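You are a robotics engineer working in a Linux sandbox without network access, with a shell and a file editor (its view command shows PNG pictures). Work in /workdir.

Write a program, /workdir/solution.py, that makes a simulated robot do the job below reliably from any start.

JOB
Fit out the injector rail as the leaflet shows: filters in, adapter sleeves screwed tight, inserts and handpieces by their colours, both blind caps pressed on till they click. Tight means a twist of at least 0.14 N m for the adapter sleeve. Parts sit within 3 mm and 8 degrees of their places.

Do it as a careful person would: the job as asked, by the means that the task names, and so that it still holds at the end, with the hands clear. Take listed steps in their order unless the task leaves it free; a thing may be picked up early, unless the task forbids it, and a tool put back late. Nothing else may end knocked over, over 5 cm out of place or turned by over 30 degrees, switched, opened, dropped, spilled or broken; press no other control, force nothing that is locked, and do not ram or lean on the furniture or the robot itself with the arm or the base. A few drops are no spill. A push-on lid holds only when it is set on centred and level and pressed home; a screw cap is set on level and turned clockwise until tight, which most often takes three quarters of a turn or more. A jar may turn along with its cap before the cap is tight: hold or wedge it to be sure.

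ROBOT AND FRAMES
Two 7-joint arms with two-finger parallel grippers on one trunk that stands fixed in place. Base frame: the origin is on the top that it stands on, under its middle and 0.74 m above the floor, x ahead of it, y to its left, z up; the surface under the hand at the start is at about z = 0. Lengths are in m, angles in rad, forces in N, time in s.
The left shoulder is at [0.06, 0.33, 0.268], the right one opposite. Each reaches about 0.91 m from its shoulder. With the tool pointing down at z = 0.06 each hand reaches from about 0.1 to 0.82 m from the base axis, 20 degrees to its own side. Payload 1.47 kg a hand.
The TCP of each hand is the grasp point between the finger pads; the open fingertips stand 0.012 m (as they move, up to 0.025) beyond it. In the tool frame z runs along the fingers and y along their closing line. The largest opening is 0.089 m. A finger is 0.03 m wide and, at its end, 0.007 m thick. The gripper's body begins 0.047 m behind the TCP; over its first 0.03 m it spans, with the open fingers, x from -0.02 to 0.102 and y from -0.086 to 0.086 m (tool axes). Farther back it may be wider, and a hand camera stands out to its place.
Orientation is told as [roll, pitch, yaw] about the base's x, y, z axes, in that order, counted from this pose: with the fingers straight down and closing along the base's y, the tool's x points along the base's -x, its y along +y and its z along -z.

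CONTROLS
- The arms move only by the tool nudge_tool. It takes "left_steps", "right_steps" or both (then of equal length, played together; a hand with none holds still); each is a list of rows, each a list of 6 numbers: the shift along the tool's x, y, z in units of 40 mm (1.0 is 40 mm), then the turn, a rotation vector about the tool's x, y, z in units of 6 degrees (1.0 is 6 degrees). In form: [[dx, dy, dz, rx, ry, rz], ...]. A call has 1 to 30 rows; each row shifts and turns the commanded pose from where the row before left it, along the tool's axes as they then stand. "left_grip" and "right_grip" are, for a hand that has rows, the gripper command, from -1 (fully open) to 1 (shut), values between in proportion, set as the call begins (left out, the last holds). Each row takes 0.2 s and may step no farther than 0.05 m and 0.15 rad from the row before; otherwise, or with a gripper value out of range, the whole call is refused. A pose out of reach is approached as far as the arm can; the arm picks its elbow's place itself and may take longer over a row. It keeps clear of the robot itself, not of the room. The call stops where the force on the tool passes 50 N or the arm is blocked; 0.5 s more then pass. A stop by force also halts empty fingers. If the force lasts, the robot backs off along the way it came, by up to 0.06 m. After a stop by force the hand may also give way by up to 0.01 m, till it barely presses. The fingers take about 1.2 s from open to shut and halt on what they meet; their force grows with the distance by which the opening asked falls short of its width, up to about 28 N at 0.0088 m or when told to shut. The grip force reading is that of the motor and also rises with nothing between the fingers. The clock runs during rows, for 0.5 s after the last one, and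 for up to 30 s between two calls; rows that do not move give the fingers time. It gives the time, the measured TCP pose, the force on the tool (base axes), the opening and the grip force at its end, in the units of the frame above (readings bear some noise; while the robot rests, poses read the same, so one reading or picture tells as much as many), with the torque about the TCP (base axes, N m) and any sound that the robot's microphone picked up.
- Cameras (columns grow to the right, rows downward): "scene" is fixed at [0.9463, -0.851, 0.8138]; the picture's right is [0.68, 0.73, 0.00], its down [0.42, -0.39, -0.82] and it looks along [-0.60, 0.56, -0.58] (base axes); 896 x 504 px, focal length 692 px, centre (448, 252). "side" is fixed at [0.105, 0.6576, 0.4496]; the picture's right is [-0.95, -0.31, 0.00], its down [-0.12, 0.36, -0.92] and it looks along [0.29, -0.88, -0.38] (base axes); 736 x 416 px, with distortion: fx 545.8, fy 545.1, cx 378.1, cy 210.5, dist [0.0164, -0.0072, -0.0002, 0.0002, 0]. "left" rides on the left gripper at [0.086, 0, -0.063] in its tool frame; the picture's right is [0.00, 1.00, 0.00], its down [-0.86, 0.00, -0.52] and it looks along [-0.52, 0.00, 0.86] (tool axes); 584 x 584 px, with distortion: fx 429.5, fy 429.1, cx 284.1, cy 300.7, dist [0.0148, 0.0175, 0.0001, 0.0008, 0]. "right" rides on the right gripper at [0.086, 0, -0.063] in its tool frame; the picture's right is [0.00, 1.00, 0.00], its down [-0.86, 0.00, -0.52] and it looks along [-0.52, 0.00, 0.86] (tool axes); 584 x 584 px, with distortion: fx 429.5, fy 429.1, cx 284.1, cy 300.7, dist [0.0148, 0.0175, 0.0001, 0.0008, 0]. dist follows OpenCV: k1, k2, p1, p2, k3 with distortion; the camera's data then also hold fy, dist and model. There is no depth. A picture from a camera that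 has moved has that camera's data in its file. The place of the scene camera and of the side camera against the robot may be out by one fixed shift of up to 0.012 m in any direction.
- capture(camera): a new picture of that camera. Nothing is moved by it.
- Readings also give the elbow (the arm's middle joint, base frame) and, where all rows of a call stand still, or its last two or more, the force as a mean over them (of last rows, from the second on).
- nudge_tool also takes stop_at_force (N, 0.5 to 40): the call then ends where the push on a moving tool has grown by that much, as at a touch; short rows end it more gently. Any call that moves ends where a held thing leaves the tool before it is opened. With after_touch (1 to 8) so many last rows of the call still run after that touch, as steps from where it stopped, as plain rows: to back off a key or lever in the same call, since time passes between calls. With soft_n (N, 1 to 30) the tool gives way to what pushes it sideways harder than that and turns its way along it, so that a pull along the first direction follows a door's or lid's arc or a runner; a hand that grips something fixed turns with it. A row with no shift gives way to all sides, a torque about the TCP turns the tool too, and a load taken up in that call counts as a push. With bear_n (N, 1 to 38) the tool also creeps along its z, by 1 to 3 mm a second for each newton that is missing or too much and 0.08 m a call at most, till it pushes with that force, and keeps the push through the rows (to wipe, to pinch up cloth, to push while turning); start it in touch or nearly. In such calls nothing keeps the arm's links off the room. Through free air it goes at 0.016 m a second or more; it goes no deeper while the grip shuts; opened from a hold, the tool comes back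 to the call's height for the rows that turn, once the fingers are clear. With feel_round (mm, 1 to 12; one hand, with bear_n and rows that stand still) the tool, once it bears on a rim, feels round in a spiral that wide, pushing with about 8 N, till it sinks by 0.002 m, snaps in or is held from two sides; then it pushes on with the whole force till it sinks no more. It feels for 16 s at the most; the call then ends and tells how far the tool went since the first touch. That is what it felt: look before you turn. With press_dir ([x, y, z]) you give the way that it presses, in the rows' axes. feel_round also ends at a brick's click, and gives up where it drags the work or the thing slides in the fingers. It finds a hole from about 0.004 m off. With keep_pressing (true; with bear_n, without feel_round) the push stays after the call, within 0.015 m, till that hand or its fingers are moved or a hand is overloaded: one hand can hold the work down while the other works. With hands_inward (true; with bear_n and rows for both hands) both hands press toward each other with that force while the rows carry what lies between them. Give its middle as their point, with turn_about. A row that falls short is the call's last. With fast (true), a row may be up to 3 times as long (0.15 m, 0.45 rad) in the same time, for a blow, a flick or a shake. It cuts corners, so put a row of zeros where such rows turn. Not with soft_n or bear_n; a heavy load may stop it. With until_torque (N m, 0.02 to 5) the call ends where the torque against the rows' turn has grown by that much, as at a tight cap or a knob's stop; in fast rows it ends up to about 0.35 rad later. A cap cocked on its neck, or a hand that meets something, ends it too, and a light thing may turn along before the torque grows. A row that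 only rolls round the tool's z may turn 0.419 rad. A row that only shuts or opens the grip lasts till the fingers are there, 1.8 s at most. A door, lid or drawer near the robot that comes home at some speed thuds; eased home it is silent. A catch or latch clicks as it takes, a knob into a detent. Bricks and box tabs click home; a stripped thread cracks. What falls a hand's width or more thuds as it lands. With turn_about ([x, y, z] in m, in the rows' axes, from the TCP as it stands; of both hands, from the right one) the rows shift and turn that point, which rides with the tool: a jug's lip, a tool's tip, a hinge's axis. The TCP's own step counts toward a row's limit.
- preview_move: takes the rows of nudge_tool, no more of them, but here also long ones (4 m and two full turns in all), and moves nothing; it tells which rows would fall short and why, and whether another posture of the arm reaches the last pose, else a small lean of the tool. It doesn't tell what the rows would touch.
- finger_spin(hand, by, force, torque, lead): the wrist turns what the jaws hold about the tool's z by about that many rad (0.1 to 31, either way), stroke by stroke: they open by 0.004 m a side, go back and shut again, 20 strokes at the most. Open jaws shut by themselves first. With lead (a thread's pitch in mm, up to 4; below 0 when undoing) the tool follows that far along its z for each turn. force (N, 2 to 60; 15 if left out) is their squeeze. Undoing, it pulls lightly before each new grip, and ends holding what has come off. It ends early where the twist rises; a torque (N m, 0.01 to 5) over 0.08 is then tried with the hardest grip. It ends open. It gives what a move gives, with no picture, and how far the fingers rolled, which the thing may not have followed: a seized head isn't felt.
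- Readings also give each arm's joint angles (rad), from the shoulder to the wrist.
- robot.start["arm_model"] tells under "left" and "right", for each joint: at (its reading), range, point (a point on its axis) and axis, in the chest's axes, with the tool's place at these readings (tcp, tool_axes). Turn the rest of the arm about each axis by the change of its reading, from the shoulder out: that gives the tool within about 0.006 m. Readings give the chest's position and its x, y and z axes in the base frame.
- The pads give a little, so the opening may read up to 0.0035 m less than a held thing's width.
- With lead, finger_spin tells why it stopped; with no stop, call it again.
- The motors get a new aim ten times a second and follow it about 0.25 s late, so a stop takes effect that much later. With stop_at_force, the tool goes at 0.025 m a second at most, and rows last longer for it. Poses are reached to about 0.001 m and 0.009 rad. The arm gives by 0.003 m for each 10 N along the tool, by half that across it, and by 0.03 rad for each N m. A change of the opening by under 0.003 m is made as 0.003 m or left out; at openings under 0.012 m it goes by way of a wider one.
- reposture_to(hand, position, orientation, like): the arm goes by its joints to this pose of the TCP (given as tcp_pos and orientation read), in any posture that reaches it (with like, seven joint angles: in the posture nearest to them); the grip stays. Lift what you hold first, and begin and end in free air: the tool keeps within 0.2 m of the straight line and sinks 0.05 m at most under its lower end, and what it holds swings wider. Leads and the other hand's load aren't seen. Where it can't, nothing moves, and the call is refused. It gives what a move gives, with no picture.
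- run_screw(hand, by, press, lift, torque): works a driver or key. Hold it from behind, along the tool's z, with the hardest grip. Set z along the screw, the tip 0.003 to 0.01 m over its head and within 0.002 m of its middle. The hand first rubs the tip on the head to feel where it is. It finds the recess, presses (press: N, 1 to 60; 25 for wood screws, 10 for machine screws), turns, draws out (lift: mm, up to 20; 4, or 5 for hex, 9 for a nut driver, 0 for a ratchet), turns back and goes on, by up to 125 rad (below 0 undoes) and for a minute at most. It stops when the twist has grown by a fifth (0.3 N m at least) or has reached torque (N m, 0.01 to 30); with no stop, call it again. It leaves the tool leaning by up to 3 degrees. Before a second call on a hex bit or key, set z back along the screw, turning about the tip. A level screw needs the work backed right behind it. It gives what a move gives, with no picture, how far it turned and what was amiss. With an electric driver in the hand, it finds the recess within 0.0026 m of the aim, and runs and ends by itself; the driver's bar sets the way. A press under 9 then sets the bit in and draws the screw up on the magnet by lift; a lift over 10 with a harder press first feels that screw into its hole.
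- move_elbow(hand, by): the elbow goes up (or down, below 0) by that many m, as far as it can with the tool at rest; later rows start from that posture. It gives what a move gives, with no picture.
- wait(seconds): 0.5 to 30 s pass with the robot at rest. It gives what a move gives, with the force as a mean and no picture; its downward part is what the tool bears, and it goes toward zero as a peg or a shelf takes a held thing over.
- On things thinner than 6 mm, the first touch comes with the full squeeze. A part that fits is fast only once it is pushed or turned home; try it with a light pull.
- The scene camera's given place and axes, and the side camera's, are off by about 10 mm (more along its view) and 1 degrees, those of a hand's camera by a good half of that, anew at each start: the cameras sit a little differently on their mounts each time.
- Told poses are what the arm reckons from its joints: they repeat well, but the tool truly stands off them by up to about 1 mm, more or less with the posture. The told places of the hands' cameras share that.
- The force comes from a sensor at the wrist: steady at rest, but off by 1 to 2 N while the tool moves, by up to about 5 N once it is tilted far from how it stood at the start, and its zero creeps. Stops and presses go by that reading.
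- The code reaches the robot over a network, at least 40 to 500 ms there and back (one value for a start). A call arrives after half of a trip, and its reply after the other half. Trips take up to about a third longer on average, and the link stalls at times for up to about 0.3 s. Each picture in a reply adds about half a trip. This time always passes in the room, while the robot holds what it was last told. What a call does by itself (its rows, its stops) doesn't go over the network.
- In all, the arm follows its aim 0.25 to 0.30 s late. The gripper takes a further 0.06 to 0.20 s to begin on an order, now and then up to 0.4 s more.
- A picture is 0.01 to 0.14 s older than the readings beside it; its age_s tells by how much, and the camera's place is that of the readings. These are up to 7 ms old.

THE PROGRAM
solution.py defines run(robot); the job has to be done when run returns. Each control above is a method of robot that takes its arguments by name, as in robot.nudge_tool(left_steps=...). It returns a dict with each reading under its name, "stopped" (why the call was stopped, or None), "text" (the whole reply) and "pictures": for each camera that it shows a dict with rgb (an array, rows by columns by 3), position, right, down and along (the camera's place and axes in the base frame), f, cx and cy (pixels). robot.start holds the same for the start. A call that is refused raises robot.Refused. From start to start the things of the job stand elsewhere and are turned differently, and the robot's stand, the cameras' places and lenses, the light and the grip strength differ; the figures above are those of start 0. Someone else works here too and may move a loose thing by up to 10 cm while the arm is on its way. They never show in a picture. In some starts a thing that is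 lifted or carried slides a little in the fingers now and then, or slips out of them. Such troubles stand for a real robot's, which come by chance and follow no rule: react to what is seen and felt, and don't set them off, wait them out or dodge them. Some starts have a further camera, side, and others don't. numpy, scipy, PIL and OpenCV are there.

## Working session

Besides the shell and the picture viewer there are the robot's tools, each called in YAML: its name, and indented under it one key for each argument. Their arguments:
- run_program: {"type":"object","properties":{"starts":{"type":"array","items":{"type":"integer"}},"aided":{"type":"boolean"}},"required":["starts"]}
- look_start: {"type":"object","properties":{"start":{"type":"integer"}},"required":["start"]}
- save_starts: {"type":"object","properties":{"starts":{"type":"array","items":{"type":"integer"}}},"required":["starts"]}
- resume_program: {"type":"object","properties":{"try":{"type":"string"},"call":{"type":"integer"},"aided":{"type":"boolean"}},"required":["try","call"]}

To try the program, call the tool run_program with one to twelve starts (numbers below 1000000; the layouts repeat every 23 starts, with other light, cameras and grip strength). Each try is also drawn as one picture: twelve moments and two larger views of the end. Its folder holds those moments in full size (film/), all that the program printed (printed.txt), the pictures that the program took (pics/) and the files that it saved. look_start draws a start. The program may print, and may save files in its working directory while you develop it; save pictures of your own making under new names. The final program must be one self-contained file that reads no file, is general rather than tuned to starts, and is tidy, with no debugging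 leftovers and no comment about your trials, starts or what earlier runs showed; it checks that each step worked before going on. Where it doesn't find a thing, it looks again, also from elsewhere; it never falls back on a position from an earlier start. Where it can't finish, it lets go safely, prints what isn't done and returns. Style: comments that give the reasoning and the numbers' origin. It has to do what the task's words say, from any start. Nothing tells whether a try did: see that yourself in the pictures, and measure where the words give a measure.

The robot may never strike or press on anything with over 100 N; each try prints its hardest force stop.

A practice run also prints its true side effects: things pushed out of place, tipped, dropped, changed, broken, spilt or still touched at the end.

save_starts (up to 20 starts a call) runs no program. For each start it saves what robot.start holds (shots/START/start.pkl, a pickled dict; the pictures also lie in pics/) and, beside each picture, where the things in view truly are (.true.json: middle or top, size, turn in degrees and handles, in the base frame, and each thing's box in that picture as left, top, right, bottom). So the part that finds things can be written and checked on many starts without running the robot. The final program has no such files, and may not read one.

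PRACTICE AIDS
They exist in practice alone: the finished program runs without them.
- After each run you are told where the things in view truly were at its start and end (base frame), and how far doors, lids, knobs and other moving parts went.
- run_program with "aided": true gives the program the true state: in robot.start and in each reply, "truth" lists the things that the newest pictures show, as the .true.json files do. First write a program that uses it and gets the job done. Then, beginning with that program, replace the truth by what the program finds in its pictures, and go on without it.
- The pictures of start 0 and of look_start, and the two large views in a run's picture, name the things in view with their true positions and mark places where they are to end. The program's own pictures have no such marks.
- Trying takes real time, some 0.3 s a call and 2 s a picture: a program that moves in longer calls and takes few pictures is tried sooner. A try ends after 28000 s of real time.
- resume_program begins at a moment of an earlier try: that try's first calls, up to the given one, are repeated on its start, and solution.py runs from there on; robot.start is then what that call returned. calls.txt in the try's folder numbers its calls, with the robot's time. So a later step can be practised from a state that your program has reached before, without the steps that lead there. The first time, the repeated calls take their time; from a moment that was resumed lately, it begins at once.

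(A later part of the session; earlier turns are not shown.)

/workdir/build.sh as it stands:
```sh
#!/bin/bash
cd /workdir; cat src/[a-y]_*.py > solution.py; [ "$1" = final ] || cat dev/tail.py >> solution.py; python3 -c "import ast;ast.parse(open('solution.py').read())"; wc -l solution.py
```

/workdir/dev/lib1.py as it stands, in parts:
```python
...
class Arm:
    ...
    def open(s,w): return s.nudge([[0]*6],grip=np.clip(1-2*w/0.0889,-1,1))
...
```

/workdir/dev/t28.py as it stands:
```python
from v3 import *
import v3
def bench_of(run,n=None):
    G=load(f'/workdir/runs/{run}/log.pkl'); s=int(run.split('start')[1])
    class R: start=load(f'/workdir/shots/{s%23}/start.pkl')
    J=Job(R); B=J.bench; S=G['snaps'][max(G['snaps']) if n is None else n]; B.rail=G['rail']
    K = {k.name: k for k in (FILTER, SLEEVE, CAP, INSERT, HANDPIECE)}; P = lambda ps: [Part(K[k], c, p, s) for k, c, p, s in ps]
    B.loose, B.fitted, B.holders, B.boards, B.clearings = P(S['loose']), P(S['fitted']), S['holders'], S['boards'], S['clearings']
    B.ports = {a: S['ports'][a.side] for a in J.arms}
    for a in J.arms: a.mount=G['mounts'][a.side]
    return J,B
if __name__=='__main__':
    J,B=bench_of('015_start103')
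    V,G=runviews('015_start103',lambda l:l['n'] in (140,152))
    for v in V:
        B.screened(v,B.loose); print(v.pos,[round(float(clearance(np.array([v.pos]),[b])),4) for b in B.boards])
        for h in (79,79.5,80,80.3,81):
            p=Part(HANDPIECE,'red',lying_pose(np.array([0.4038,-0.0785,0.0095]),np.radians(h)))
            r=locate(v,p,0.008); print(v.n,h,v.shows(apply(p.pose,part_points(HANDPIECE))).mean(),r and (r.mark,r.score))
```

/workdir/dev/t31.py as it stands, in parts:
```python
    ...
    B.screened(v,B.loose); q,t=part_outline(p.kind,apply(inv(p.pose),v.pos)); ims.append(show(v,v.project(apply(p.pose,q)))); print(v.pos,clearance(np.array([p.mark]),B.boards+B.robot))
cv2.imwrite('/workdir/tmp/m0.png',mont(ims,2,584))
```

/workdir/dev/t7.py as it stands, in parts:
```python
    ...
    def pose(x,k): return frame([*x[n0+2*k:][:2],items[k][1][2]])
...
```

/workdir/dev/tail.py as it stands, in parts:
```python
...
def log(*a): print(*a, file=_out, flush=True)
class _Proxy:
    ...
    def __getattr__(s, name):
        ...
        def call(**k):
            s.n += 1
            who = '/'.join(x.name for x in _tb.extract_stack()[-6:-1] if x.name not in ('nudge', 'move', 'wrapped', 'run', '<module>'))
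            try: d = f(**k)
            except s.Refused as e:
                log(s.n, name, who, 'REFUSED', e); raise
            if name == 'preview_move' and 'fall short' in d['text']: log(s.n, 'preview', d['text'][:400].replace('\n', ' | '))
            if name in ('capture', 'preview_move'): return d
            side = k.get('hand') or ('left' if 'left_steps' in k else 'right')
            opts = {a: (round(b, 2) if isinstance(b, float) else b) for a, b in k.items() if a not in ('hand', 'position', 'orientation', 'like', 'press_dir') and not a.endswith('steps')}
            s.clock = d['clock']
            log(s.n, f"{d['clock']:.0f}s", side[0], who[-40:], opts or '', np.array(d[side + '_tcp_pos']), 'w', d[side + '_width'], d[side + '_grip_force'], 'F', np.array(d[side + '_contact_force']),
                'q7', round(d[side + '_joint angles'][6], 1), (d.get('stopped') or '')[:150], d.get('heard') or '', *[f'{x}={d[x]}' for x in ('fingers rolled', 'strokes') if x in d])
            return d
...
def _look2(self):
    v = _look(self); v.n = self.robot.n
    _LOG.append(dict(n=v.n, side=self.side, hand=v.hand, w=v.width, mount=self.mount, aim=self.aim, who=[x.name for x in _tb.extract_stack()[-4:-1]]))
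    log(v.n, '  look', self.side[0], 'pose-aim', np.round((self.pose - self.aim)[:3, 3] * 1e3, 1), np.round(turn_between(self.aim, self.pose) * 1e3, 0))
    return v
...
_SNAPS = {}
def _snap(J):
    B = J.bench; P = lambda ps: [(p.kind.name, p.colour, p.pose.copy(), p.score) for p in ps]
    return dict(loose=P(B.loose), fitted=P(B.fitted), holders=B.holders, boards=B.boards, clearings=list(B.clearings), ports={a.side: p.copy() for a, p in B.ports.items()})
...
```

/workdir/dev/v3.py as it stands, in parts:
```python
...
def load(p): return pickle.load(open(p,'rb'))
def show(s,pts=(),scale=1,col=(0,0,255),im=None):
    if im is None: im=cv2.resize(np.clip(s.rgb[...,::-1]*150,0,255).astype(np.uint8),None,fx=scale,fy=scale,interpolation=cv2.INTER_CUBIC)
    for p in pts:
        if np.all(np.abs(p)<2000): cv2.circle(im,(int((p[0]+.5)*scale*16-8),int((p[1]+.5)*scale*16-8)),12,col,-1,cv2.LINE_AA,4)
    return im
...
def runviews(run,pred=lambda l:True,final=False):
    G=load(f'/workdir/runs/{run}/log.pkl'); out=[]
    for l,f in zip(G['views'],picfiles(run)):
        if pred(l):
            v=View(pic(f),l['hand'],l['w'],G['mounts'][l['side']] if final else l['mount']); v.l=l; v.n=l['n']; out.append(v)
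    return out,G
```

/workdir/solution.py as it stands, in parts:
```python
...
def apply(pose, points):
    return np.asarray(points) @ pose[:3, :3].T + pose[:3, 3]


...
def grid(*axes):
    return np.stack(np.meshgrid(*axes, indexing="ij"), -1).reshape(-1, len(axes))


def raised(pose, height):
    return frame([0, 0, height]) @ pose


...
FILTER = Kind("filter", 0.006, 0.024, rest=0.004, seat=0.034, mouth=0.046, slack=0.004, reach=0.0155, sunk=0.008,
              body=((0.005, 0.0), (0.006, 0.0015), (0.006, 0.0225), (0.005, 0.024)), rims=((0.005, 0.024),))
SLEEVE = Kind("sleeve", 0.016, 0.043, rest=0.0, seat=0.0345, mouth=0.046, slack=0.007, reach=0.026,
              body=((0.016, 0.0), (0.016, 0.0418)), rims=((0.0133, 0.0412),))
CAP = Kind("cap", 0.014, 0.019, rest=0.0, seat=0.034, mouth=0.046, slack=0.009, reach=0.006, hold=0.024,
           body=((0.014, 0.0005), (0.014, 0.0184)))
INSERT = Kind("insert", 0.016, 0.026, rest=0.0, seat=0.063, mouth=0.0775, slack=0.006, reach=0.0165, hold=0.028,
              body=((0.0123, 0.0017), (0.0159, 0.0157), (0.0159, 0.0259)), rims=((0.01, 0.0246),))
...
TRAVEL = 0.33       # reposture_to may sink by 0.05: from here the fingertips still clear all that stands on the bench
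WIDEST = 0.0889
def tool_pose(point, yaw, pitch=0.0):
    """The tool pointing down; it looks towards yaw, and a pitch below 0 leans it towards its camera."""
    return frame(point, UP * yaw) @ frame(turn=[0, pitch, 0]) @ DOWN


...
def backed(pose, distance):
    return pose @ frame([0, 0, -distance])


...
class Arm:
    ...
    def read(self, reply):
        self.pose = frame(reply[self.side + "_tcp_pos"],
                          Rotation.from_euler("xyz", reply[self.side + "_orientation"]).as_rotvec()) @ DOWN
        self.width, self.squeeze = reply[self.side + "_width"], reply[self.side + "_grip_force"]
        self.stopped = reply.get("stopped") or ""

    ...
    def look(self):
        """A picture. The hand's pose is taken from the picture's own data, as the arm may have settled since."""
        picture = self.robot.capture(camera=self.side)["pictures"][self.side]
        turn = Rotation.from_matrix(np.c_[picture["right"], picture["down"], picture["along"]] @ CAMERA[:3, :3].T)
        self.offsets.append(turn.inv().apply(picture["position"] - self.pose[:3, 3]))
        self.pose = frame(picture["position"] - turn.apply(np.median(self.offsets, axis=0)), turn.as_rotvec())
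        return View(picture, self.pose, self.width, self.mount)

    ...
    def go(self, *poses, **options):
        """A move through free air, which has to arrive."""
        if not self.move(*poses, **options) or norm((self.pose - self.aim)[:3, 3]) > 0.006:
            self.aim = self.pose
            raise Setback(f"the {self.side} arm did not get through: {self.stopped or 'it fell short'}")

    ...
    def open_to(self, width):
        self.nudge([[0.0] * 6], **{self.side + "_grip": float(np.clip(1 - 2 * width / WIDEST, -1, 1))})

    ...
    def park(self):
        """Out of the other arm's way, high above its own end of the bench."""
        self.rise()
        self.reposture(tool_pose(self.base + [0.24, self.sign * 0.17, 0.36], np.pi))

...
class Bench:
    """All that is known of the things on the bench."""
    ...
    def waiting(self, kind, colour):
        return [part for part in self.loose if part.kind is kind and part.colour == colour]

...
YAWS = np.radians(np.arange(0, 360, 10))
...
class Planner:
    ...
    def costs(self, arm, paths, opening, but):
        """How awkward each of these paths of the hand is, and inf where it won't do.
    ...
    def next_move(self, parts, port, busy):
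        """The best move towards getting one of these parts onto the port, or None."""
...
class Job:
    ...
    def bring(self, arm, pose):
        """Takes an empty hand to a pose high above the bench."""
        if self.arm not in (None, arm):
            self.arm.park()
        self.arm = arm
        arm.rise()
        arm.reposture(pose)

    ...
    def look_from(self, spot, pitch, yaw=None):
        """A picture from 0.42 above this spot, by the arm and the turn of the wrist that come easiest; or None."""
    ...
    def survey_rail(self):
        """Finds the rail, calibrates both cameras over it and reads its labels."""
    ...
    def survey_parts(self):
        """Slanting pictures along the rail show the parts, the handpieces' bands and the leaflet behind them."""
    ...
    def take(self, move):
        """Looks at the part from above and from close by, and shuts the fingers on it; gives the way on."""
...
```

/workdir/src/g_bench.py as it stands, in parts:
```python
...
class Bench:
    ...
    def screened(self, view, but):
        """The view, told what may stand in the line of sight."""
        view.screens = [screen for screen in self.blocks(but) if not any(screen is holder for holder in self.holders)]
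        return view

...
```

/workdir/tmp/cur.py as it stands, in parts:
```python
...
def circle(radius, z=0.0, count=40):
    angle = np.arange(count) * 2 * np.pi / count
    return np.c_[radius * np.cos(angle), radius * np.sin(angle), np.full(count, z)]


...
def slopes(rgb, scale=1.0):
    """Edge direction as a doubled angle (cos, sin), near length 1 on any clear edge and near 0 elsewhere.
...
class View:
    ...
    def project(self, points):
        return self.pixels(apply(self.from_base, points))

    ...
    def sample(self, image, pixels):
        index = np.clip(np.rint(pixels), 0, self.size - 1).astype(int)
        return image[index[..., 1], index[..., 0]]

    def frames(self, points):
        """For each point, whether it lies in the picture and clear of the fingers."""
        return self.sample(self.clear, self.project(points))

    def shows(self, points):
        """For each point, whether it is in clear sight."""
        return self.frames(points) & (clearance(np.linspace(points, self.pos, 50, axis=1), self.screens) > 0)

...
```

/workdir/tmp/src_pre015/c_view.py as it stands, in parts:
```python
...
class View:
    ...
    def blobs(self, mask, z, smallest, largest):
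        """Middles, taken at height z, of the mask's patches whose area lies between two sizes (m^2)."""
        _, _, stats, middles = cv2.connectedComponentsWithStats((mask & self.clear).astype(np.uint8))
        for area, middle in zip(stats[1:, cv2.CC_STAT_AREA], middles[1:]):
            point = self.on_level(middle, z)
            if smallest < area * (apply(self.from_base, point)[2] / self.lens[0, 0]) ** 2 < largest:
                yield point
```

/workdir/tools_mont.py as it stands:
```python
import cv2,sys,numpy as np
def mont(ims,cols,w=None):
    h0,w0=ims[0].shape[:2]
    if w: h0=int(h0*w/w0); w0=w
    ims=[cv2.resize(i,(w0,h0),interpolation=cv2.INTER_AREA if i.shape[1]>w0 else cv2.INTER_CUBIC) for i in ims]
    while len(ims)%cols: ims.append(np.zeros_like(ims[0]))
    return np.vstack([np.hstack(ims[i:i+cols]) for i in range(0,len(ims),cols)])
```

```bash
cd /workdir && python3 -c "
import json;d=json.load(open('shots/0/pics/000_right.true.json'));print(type(d));print(json.dumps(d)[:900])"; cd dev; python3 - <<'E'
from v3 import *
V,G=runviews('016_start102',lambda l:167<=l['n']<=330)
c=np.array([0.361,-0.062,0.016]); ims=[]
for v in sorted([v for v in V if v.frames(c+circle(0.03)).all()],key=lambda v:norm(v.pos-c))[:12]:
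    sc=300/(0.075/norm(v.pos-c)*430); im=cv2.getRectSubPix(show(v,[],sc),(300,300),tuple(map(float,v.project(c)*sc))); cv2.putText(im,f'{v.n} {norm(v.pos-c):.2f}',(2,14),0,0.5,(0,255,255),1); ims.append(im)
cv2.imwrite('/workdir/tmp/m0.png',mont(ims,6,240))
E
```

```text
<class 'dict'>
{"time_s": 0.0, "things": [{"name": "ceramic filter", "centre": [0.395, 0.201, 0.016], "size": [0.012, 0.012, 0.024], "yaw": -90.0, "tilt": 0, "foot_top_z": [0.004, 0.028]}, {"name": "red insert", "centre": [0.183, -0.343, 0.013], "size": [0.032, 0.032, 0.026], "yaw": -77.0, "tilt": 0, "foot_top_z": [0.0, 0.026]}, {"name": "red-banded handpiece", "centre": [0.382, -0.389, 0.063], "size": [0.025, 0.019, 0.113], "yaw": -180.0, "tilt": 0, "foot_top_z": [0.006, 0.119], "box": [259, 167, 285, 219]}, {"name": "ceramic filter", "centre": [0.395, 0.157, 0.016], "size": [0.012, 0.012, 0.024], "yaw": -90.0, "tilt": 0, "foot_top_z": [0.004, 0.028]}, {"name": "blue insert", "centre": [0.192, -0.426, 0.013], "size": [0.032, 0.032, 0.026], "yaw": -68.0, "tilt": 0, "foot_top_z": [0.0, 0.026]}, {"name": "blue-banded handpiece", "centre": [0.382, -0.493, 0.066], "size": [0.025, 0.019, 0.119], "yaw": 180.
```

View /workdir/tmp/m0.png

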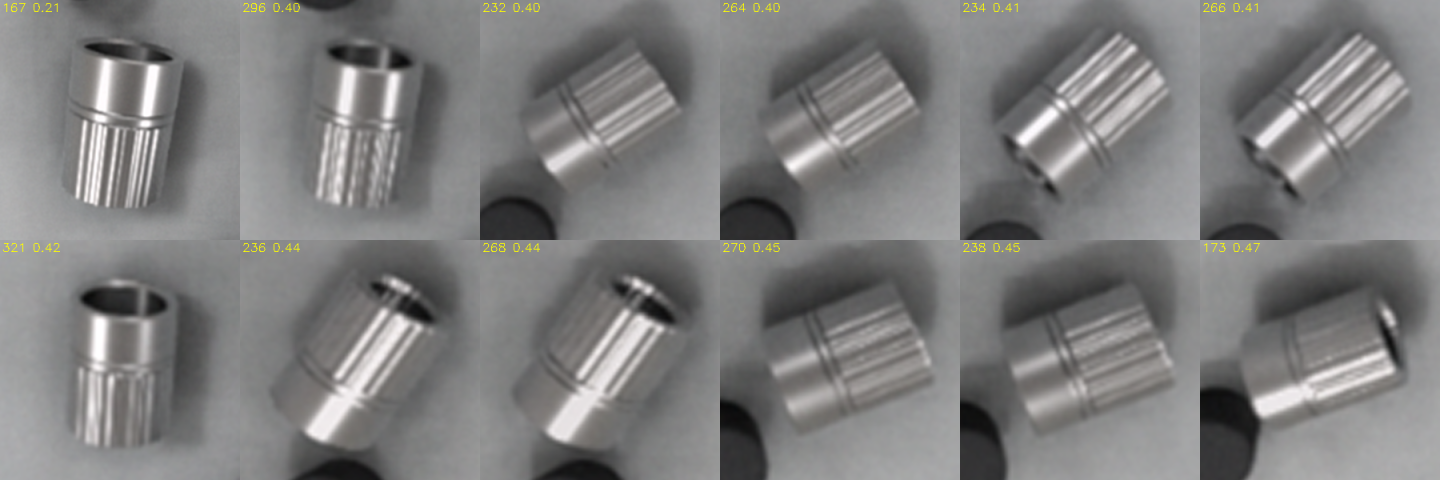

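```bash
cd /workdir && python3 - <<'E'
s=open('dev/tail.py').read()
s=s.replace("            if name == 'preview_move' and","            if name == 'capture': s.truth = d.get('truth')\n            if name == 'preview_move' and")
s=s.replace("dict(n=v.n, side=self.side,","dict(n=v.n, truth=self.robot.truth, side=self.side,")
open('dev/tail.py','w').write(s)
def sub(f,a,b):
    s=open(f).read(); assert s.count(a)==1,(f,a,s.count(a)); open(f,'w').write(s.replace(a,b))
sub('src/c_view.py','''            if smallest < area * (apply(self.from_base, point)[2] / self.lens[0, 0]) ** 2 < largest:
                yield point''','''            depth = apply(self.from_base, point)[2]
            if smallest < area * (depth / self.lens[0, 0]) ** 2 < largest and norm(point - self.pos) < 0.65:
                yield point''')
E
cat > tmp/drops.py <<'E'
def _work(J):
    for arm in J.arms[::-1]:
        arm.move(raised(arm.aim, max(0.0, 0.36 - arm.aim[2, 3]))); arm.park()
    J.survey_rail(); J.survey_parts(); B = J.bench
    rng = np.random.default_rng(int(abs(J.arms[0].pose[0, 3]) * 1e7))
    middle = list(enumerate(J.colours, start=1))
    steps = [(k, "", p) for k in (FILTER, SLEEVE) for p, _ in middle] + [(CAP, "", 0), (CAP, "", 5)] + [(INSERT, c, p) for p, c in middle]
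    _SNAPS[0] = dict(_snap(J), call=J.arms[0].robot.n)
    for kind, colour, port in steps:
        parts = B.waiting(kind, colour)
        move = parts and J.planner.next_move(parts, port, J.arm)
        if not move: continue
        note = Bench.note; Bench.note = lambda *a: None
        try:
            way = J.take(move); arm = move.arm
            k = int(rng.integers(2, 19)); arm.go(*way[:k])
            arm.move(*way[k:k + 6], **{arm.side + '_grip': 1 - 2 * (2 * kind.radius + 0.006) / WIDEST})
            log('DROP', kind.name, colour, k, arm.pose[:3, 3])
        except Setback as e: log('FAILED', e)
        Bench.note = note
    things = {}
    for spot in grid([0.15, 0.33], [-0.42, -0.21, 0.0, 0.2]):
        if J.look_from(spot, 0.4, 0.0):
            for t in J.arm.robot.truth: things[t['name'], tuple(np.round(t['centre'], 2))] = t
    for t in things.values():
        if any(n in t['name'] for n in ('filter', 'sleeve', 'cap', 'insert')): print(t['name'], t['centre'], t['tilt'], end='; ')
    for t in things.values():
        if any(n in t['name'] for n in ('filter', 'sleeve', 'cap', 'insert')) and t['centre'][2] > 0:
            grips = [tool_pose([*t['centre'][:2], t['centre'][2] + 0.07], y, p) for y in YAWS for p in (0, -0.6, 0.6)]
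            grips = [backed(tool_pose(t['centre'], y, p), 0.075) for y in YAWS for p in (0, -0.7, 0.7)]
            opts = []
            for arm in J.arms:
                c = J.planner.costs(arm, [[g, raised(g, TRAVEL - g[2, 3])] for g in grips], 0.046, []) + rng.random(len(grips)) + 0.5 * (arm is not J.arm)
                opts.append((c.min(), arm, grips[c.argmin()]))
            c, arm, g = min(opts, key=lambda o: o[0])
            if c < 2:
                try:
                    J.bring(arm, raised(g, TRAVEL - g[2, 3])); arm.open_to(0.046); arm.look(); arm.go(g); arm.look()
                except Setback as e: log('FAILED', e)
Job.work = _work
E
./build.sh && cat tmp/drops.py >> solution.py
```

```text
1694 solution.py
```

run_program:
  starts: [101,105,107]
  aided: true

```text
start 101: the program ran to its end; ended at 562 s after 292 calls; force stops 0; side effects: none; picture: runs/017_start101/film.png
truly, at the start (base frame, m): ceramic filter middle [0.395, 0.201, 0.016], turned -90.0 degrees; red insert middle [0.314, -0.364, 0.013], turned -53.0 degrees; red-banded handpiece middle [0.382, -0.389, 0.063], turned -180.0 degrees; ceramic filter middle [0.395, 0.157, 0.016], turned -90.0 degrees; blue insert middle [0.16, -0.311, 0.013], turned -94.0 degrees; blue-banded handpiece middle [0.382, -0.493, 0.066], turned -180.0 degrees; ceramic filter middle [0.395, 0.113, 0.016], turned -90.0 degrees; green insert middle [0.299, -0.466, 0.013], turned -95.0 degrees; green-banded handpiece middle [0.385, -0.337, 0.066], turned -180.0 degrees; ceramic filter middle [0.395, 0.069, 0.016], turned -90.0 degrees; yellow insert middle [0.234, -0.445, 0.013], turned -75.0 degrees; yellow-banded handpiece middle [0.382, -0.441, 0.06], turned -180.0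 degrees; adapter sleeve middle [0.376, -0.011, 0.022], turned -96.0 degrees; adapter sleeve middle [0.163, 0.111, 0.022], turned -119.0 degrees; adapter sleeve middle [0.31, 0.041, 0.022], turned -97.0 degrees; adapter sleeve middle [0.31, 0.125, 0.022], turned -76.0 degrees
truly, at the end (base frame, m): ceramic filter middle [0.447, 0.016, 0.006], turned 177.0 degrees; red insert middle [0.233, -0.409, 0.015], turned 74.0 degrees; red-banded handpiece middle [0.382, -0.389, 0.063], turned -180.0 degrees; ceramic filter middle [0.33, 0.166, 0.006], turned 13.0 degrees; blue insert middle [0.245, -0.361, 0.013], turned -156.0 degrees; blue-banded handpiece middle [0.382, -0.493, 0.066], turned -180.0 degrees; green insert middle [0.202, -0.433, 0.015], turned -17.0 degrees; green-banded handpiece middle [0.385, -0.337, 0.066], turned -180.0 degrees; ceramic filter middle [0.419, -0.177, 0.006], turned 64.0 degrees; yellow insert middle [0.235, -0.445, 0.013], turned -76.0 degrees; yellow-banded handpiece middle [0.382, -0.441, 0.06], turned -180.0 degrees; adapter sleeve middle [0.443, 0.057, 0.015], turned -3.0 degrees; adapter sleeve middle [0.307, 0.035, 0.015], turned -6.0 degrees; adapter sleeve middle [0.375, -0.223, 0.015], turned 176.0 degrees; adapter sleeve middle [0.415, 0.015, 0.015], turned -169.0 degrees; blind cap middle [0.424, -0.059, 0.014], turned 128.0 degrees
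ceramic filter [0.447, 0.016, 0.006] 90; red insert [0.233, -0.409, 0.015] 75; ceramic filter [0.33, 0.166, 0.006] 90; blue insert [0.245, -0.361, 0.013] 0; ceramic filter [0.298, 0.004, 0.006] 90; green insert [0.202, -0.433, 0.015] 75; ceramic filter [0.419, -0.177, 0.006] 90; yellow insert [0.235, -0.445, 0.013] 0; adapter sleeve [0.443, 0.057, 0.015] 90; adapter sleeve [0.307, 0.035, 0.015] 90; adapter sleeve [0.375, -0.223, 0.015] 90; adapter sleeve [0.415, 0.015, 0.015] 90;

start 105: the program ran to its end; ended at 458 s after 218 calls; force stops 0; side effects: wr insert green on the floor; picture: runs/017_start105/film.png
truly, at the start (base frame, m): ceramic filter middle [0.395, 0.201, 0.016], turned -90.0 degrees; red insert middle [0.305, -0.364, 0.013], turned -58.0 degrees; red-banded handpiece middle [0.382, -0.389, 0.063], turned -180.0 degrees; ceramic filter middle [0.395, 0.157, 0.016], turned -90.0 degrees; blue insert middle [0.195, -0.295, 0.013], turned -128.0 degrees; blue-banded handpiece middle [0.382, -0.493, 0.066], turned -180.0 degrees; ceramic filter middle [0.395, 0.113, 0.016], turned -90.0 degrees; green insert middle [0.183, -0.358, 0.013], turned -125.0 degrees; green-banded handpiece middle [0.385, -0.337, 0.066], turned -180.0 degrees; ceramic filter middle [0.395, 0.069, 0.016], turned -90.0 degrees; yellow insert middle [0.134, -0.419, 0.013], turned -92.0 degrees; yellow-banded handpiece middle [0.382, -0.441, 0.06], turned -180.0 degrees; adapter sleeve middle [0.154, 0.086, 0.022], turned -111.0 degrees; adapter sleeve middle [0.266, 0.111, 0.022], turned -112.0 degrees; adapter sleeve middle [0.389, -0.032, 0.022], turned -54.0 degrees; adapter sleeve middle [0.335, 0.217, 0.022], turned -81.0 degrees
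truly, at the end (base frame, m):

start 107: the program ran to its end; ended at 497 s after 292 calls; force stops 0; side effects: none; picture: runs/017_start107/film.png
truly, at the start (base frame, m): ceramic filter middle [0.395, 0.201, 0.016], turned -90.0 degrees; red insert middle [0.298, -0.389, 0.013], turned -60.0 degrees; red-banded handpiece middle [0.382, -0.389, 0.063], turned -180.0 degrees; ceramic filter middle [0.395, 0.157, 0.016], turned -90.0 degrees; blue insert middle [0.193, -0.428, 0.013], turned -105.0 degrees; blue-banded handpiece middle [0.382, -0.493, 0.066], turned 180.0 degrees; ceramic filter middle [0.395, 0.113, 0.016], turned -90.0 degrees; green insert middle [0.309, -0.461, 0.013], turned -74.0 degrees; green-banded handpiece middle [0.385, -0.337, 0.066], turned -180.0 degrees; ceramic filter middle [0.395, 0.069, 0.016], turned -90.0 degrees; yellow insert middle [0.124, -0.472, 0.013], turned -111.0 degrees; yellow-banded handpiece middle [0.382, -0.441, 0.06], turned -180.0 degrees; adapter sleeve middle [0.145, 0.036, 0.022], turned -116.0 degrees; adapter sleeve middle [0.166, 0.14, 0.022], turned -81.0 degrees; adapter sleeve middle [0.329, 0.072, 0.022], turned -112.0 degrees; adapter sleeve middle [0.268, 0.16, 0.022], turned -101.0 degrees
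truly, at the end (base frame, m): ceramic filter middle [0.45, -0.052, 0.006], turned -4.0 degrees; red insert middle [0.335, -0.138, 0.015], turned -31.0 degrees; red-banded handpiece middle [0.382, -0.389, 0.063], turned -180.0 degrees; ceramic filter middle [0.43, 0.068, 0.006], turned 39.0 degrees; blue insert middle [0.296, -0.37, 0.015], turned 50.0 degrees; blue-banded handpiece middle [0.382, -0.493, 0.066], turned 180.0 degrees; ceramic filter middle [0.35, 0.039, 0.006], turned 38.0 degrees; green insert middle [0.263, -0.442, 0.015], turned -31.0 degrees; green-banded handpiece middle [0.385, -0.337, 0.066], turned -180.0 degrees; ceramic filter middle [0.267, 0.082, 0.006], turned 178.0 degrees; yellow insert middle [0.208, -0.381, 0.016], turned 12.0 degrees; yellow-banded handpiece middle [0.382, -0.441, 0.06], turned -180.0 degrees; adapter sleeve middle [0.207, 0.142, 0.016], turned 156.0 degrees; adapter sleeve middle [0.435, -0.093, 0.022], turned 108.0 degrees; adapter sleeve middle [0.241, 0.07, 0.022], turned -105.0 degrees; adapter sleeve middle [0.312, -0.183, 0.015], turned -126.0 degrees
ceramic filter [0.45, -0.052, 0.006] 90; red insert [0.335, -0.138, 0.015] 75; ceramic filter [0.43, 0.068, 0.006] 90; blue insert [0.296, -0.37, 0.015] 75; ceramic filter [0.35, 0.039, 0.006] 90; green insert [0.263, -0.442, 0.015] 75; ceramic filter [0.267, 0.082, 0.006] 90; yellow insert [0.208, -0.381, 0.016] 89; adapter sleeve [0.207, 0.142, 0.016] 90; adapter sleeve [0.435, -0.093, 0.022] 180; adapter sleeve [0.241, 0.07, 0.022] 0; adapter sleeve [0.312, -0.183, 0.015] 90;
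```

```bash
cd /workdir && cat runs/017_start105/printed.txt | head; tail -12 runs/017_start105/out.txt | cut -c1-200; grep -h "DROP\|FAILED" runs/017_start10[157]/out.txt | sed -E 's/ +/ /g' | paste - - - | cut -c1-200; cd dev; python3 - <<'E'
from v3 import *
ims=[]
for r in ('017_start101','017_start107'):
    G=load(f'/workdir/runs/{r}/log.pkl'); n0=[l['n'] for l in G['views'] if l['truth'] and l['who'][-2:]==['_work','look_from']]
    print(n0)
    V,G=runviews(r,lambda l:l['n'] in (n0[5],n0[6],n0[0]))
    ims+=[show(v) for v in V]
    T={}
    for l in G['views']:
        if l['n']>=n0[0]:
            for t in l['truth']:
                if 'cap' in t['name']: T[tuple(t['centre'])]=t['tilt']
    print(T)
cv2.imwrite('/workdir/tmp/m0.png',mont(ims,3,500))
E
```

```text
208   look l pose-aim [ 0.3 -0.5  0.1] [-0. -3. -1.]
209 435s l _work/look_from/bring/park/reposture  [0.3002 0.4996 0.3598] w 0.0884 0.0 F [ 0.  -0.3  0. ] q7 -0.6  
210 439s r _work/look_from/bring/reposture  [ 0.3719 -0.3845  0.3285] w 0.0888 0.0 F [ 0.  -0.8 -0.3] q7 2.2  
211   look r pose-aim [-0.3  0.4 -0.2] [-0.  5. -3.]
212 446s r _work/look_from/bring/reposture  [ 0.3775 -0.2367  0.3283] w 0.0888 0.0 F [-0.5 -0.8 -0.2] q7 -2.4  
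213   look r pose-aim [0.1 0.5 0.2] [-1.  0.  0.]
214 450s r _work/look_from/bring/reposture  [0.3847 0.0002 0.3291] w 0.0888 0.0 F [-0.4 -0.6  0. ] q7 -2.4  
215   look r pose-aim [0.4 0.  0.2] [ 4.  1. -1.]
216 454s r _work/look_from/bring/park/reposture  [ 0.2998 -0.4995  0.3599] w 0.0888 0.1 F [ 0.7 -0.5 -0.2] q7 -0.6  
217 457s l _work/look_from/bring/reposture  [0.3777 0.2268 0.328 ] w 0.0884 0.1 F [ 0.3 -0.3  0. ] q7 -2.4  
218   look l pose-aim [ 0.2 -0.3 -0.4] [ 5.  2. -0.]
loose (<cap [ 0.3499 -0.2014  0.    ] 1.00> <green handpiece [ 0.3847 -0.3369  0.006 ] 0.72 h0 t90> <red handpiece [ 0.3847 -0.3891  0.006 ] 0.76 h0 t90> <yellow handpiece [ 0.3851 -0.4407  0.006 ] 0.
DROP filter 18 [ 0.2646 -0.0501 0.1415]	DROP filter 8 [ 0.3281 -0.0136 0.1416]	DROP filter 3 [0.3731 0.0483 0.1414]
DROP filter 11 [ 0.3429 -0.1271 0.1409]	DROP sleeve 11 [ 0.2785 -0.0232 0.1516]	DROP sleeve 7 [ 0.3176 -0.0593 0.1516]
DROP sleeve 17 [ 0.2649 -0.1698 0.1512]	DROP sleeve 14 [ 0.2776 -0.1858 0.151 ]	DROP cap 2 [ 0.3363 -0.0585 0.132 ]
FAILED the fingers met something on the way down	DROP insert red 2 [ 0.3196 -0.3049 0.1743]	DROP insert blue 5 [ 0.2674 -0.2348 0.1748]
DROP insert green 6 [ 0.3275 -0.3263 0.1734]	FAILED the fingers met something on the way down	DROP filter 6 [0.3353 0.0184 0.1416]
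DROP filter 6 [0.3418 0.0089 0.1418]	DROP filter 3 [0.3751 0.0478 0.1418]	DROP filter 17 [ 0.2651 -0.23 0.1406]
DROP sleeve 16 [ 0.2715 -0.0475 0.1512]	DROP sleeve 7 [ 0.2795 -0.0035 0.1515]	DROP sleeve 7 [0.3346 0.007 0.1514]
DROP sleeve 16 [ 0.2691 -0.2164 0.1508]	FAILED the fingers met something on the way down	FAILED the fingers met something on the way down
DROP insert red 9 [ 0.3283 -0.1799 0.1742]	FAILED it is not where it was	DROP insert green 6 [ 0.2724 -0.2926 0.1752]
DROP insert yellow 14 [ 0.282 -0.2787 0.1752]	DROP filter 14 [ 0.2839 -0.0304 0.1414]	DROP filter 12 [ 0.3013 -0.0568 0.1413]
DROP filter 11 [ 0.3218 -0.0839 0.141 ]	DROP filter 15 [ 0.2936 -0.1996 0.1411]	FAILED it is not where it was
DROP sleeve 3 [ 0.1925 -0.0025 0.1519]	DROP sleeve 15 [ 0.2776 -0.1424 0.1512]	DROP sleeve 12 [ 0.2873 -0.1469 0.1513]
DROP cap 11 [ 0.2892 -0.0005 0.1314]	DROP cap 17 [ 0.2654 -0.2898 0.1318]	DROP insert red 16 [ 0.2779 -0.0658 0.1746]
DROP insert blue 4 [ 0.2897 -0.3579 0.1744]	DROP insert green 11 [ 0.3129 -0.2512 0.1745]	DROP insert yellow 12 [ 0.2874 -0.3179 0.1749]
[205, 207, 210, 213, 215, 217, 220]
{}
[205, 207, 210, 213, 215, 217, 220]
{}
```

View /workdir/tmp/m0.png

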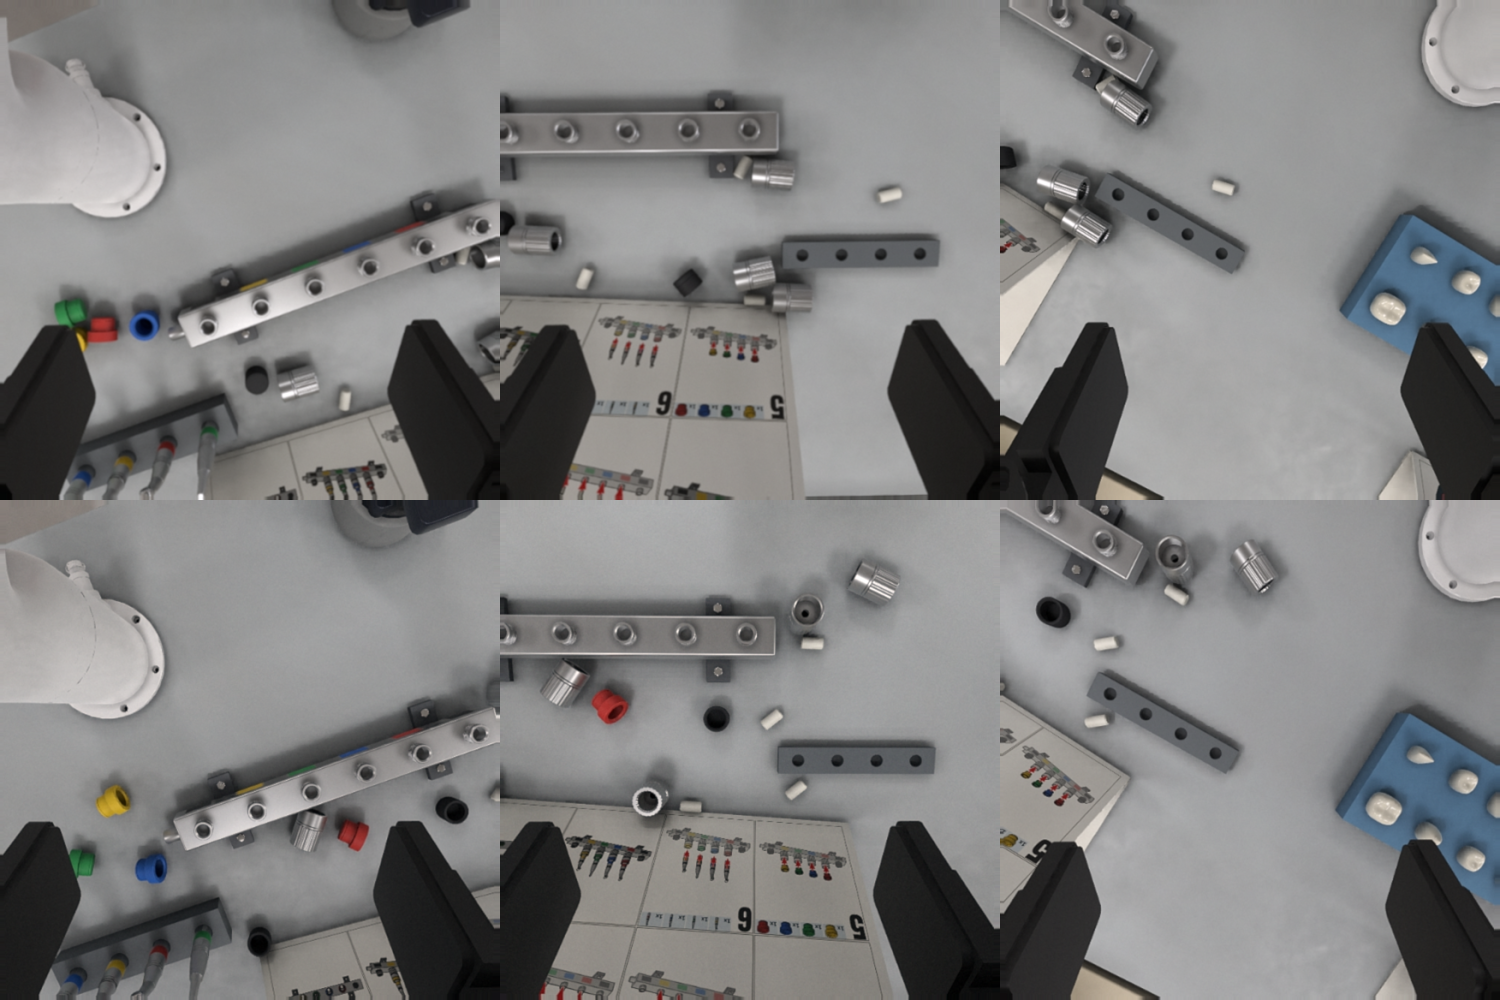

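```bash
cd /workdir/dev; python3 - <<'E'
from v3 import *
ims=[]
for r in ('017_start101','017_start107'):
    G=load(f'/workdir/runs/{r}/log.pkl'); print([ (t['name'],t['centre'],t['size'],t['yaw'],t['tilt']) for t in G['views'][-1]['truth'] if 'hand' not in t['name']][:5])
    V,G=runviews(r,lambda l:l['n']>220 and l['hand'][2,3]<0.15)
    for v in V:
        c=apply(v.hand,[0,0,0.075]); sc=240/(0.07/norm(v.pos-c)*430); im=cv2.getRectSubPix(show(v,[],sc),(240,240),tuple(map(float,v.project(c)*sc))); cv2.putText(im,f'{r[-3:]} {v.n}',(2,14),0,0.5,(0,255,255),1); ims.append(im)
    V,G=runviews(r,lambda l:l['n']>=205)
    for c in ([np.array([0.424,-0.059,0.014])] if r[-1]=='1' else [np.array([0.35,-0.026,0.01]),np.array([0.43,-0.27,0.01])]):
        for v in sorted([v for v in V if v.frames(c+circle(0.03)).all()],key=lambda v:norm(v.pos-c))[:3]:
            sc=240/(0.07/norm(v.pos-c)*430); im=cv2.getRectSubPix(show(v,[],sc),(240,240),tuple(map(float,v.project(c)*sc))); cv2.putText(im,f'{v.n} {norm(v.pos-c):.2f}',(2,14),0,0.5,(0,255,255),1); ims.append(im)
print(len(ims)); cv2.imwrite('/workdir/tmp/m0.png',mont(ims,8,190))
E
```

```text
[('ceramic filter', [0.447, 0.016, 0.006], [0.012, 0.012, 0.024], 177.0, 90), ('red insert', [0.233, -0.409, 0.015], [0.032, 0.032, 0.026], 74.0, 75), ('ceramic filter', [0.33, 0.166, 0.006], [0.012, 0.012, 0.024], 13.0, 90), ('blue insert', [0.245, -0.361, 0.013], [0.032, 0.032, 0.026], -156.0, 0), ('ceramic filter', [0.298, 0.004, 0.006], [0.012, 0.012, 0.024], -120.0, 90)]
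[('ceramic filter', [0.45, -0.052, 0.006], [0.012, 0.012, 0.024], -4.0, 90), ('red insert', [0.335, -0.138, 0.015], [0.032, 0.032, 0.026], -31.0, 75), ('ceramic filter', [0.43, 0.068, 0.006], [0.012, 0.012, 0.024], 39.0, 90), ('blue insert', [0.296, -0.37, 0.015], [0.032, 0.032, 0.026], 50.0, 75), ('ceramic filter', [0.35, 0.039, 0.006], [0.012, 0.012, 0.024], 38.0, 90)]
33
```

View /workdir/tmp/m0.png

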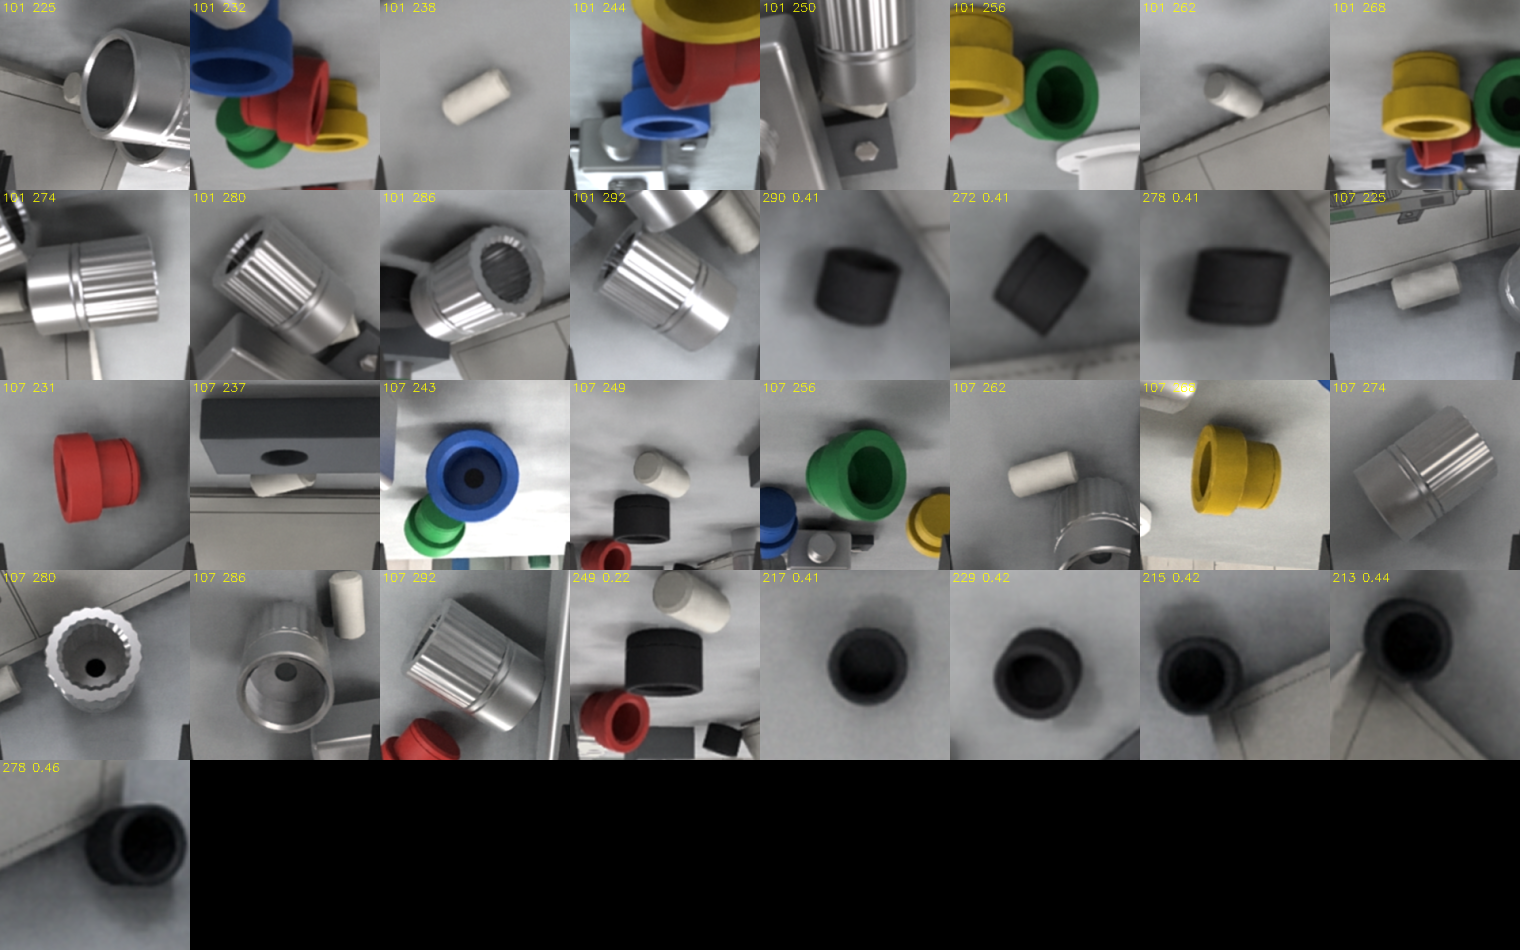

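```bash
cd /workdir/dev; cat > t32.py <<'E'
from t28 import *
def dataset(r,pred=lambda l:True):
    V,G=runviews(r,lambda l:l['n']>=205 and pred(l))
    T={}
    for l in G['views']:
        if l['n']>=205:
            for t in l['truth']: T[t['name'],tuple(np.round(t['centre'],2))]=t
    return V,list(T.values())
if __name__=='__main__':
  for r in ('017_start101','017_start107'):
    V,T=dataset(r,lambda l:l['hand'][2,3]>0.25); J,B=bench_of(r,0); R=[]
    for v in V:
        B.screened(v,B.loose)
        for t in T:
            c=np.array(t['centre'])
            if 'filter' in t['name'] and v.shows(c+circle(0.014)).all() and norm(c-v.pos)<0.55:
                a=v.sample(v.rgb,v.project(c+circle(0.003))).mean(0); b=np.median(v.sample(v.rgb,v.project(c*[1,1,0]+circle(0.025))),0)
                R.append([a.mean(),a[0]/a[2],b.mean(),b[0]/b[2],a[0]/a[2]/(b[0]/b[2])])
    print(r,len(R)); print(np.percentile(R,[0,5,25,50,75,100],axis=0).round(2))
    ims=[]
    for v in V[4:8]:
        s=cv2.GaussianBlur(v.rgb,(0,0),1.2); w=s[...,0]/s[...,2]
        ims+=[np.uint8(np.clip((w-1)*1000+60,0,255))[...,None].repeat(3,2)]
  for v in V[4:8]: ims+=[np.uint8(np.clip(cv2.GaussianBlur(norm(v.slopes[0.5],axis=2),(0,0),5)*400,0,255))[...,None].repeat(3,2)]
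  cv2.imwrite('/workdir/tmp/m0.png',mont(ims,4,340))
E
python3 t32.py
```

```text
017_start101 13
[[1.13 1.04 0.84 0.96 1.07]
 [1.15 1.04 0.85 0.96 1.07]
 [1.22 1.07 0.88 0.99 1.07]
 [1.28 1.07 0.9  1.   1.08]
 [1.39 1.08 1.04 1.   1.08]
 [1.43 1.09 1.1  1.01 1.09]]
017_start107 23
[[0.92 1.01 0.79 0.93 1.08]
 [0.92 1.02 0.85 0.93 1.08]
 [1.11 1.07 0.91 0.98 1.09]
 [1.26 1.07 0.97 0.99 1.09]
 [1.35 1.08 1.01 0.99 1.09]
 [1.41 1.1  1.11 1.01 1.1 ]]
```

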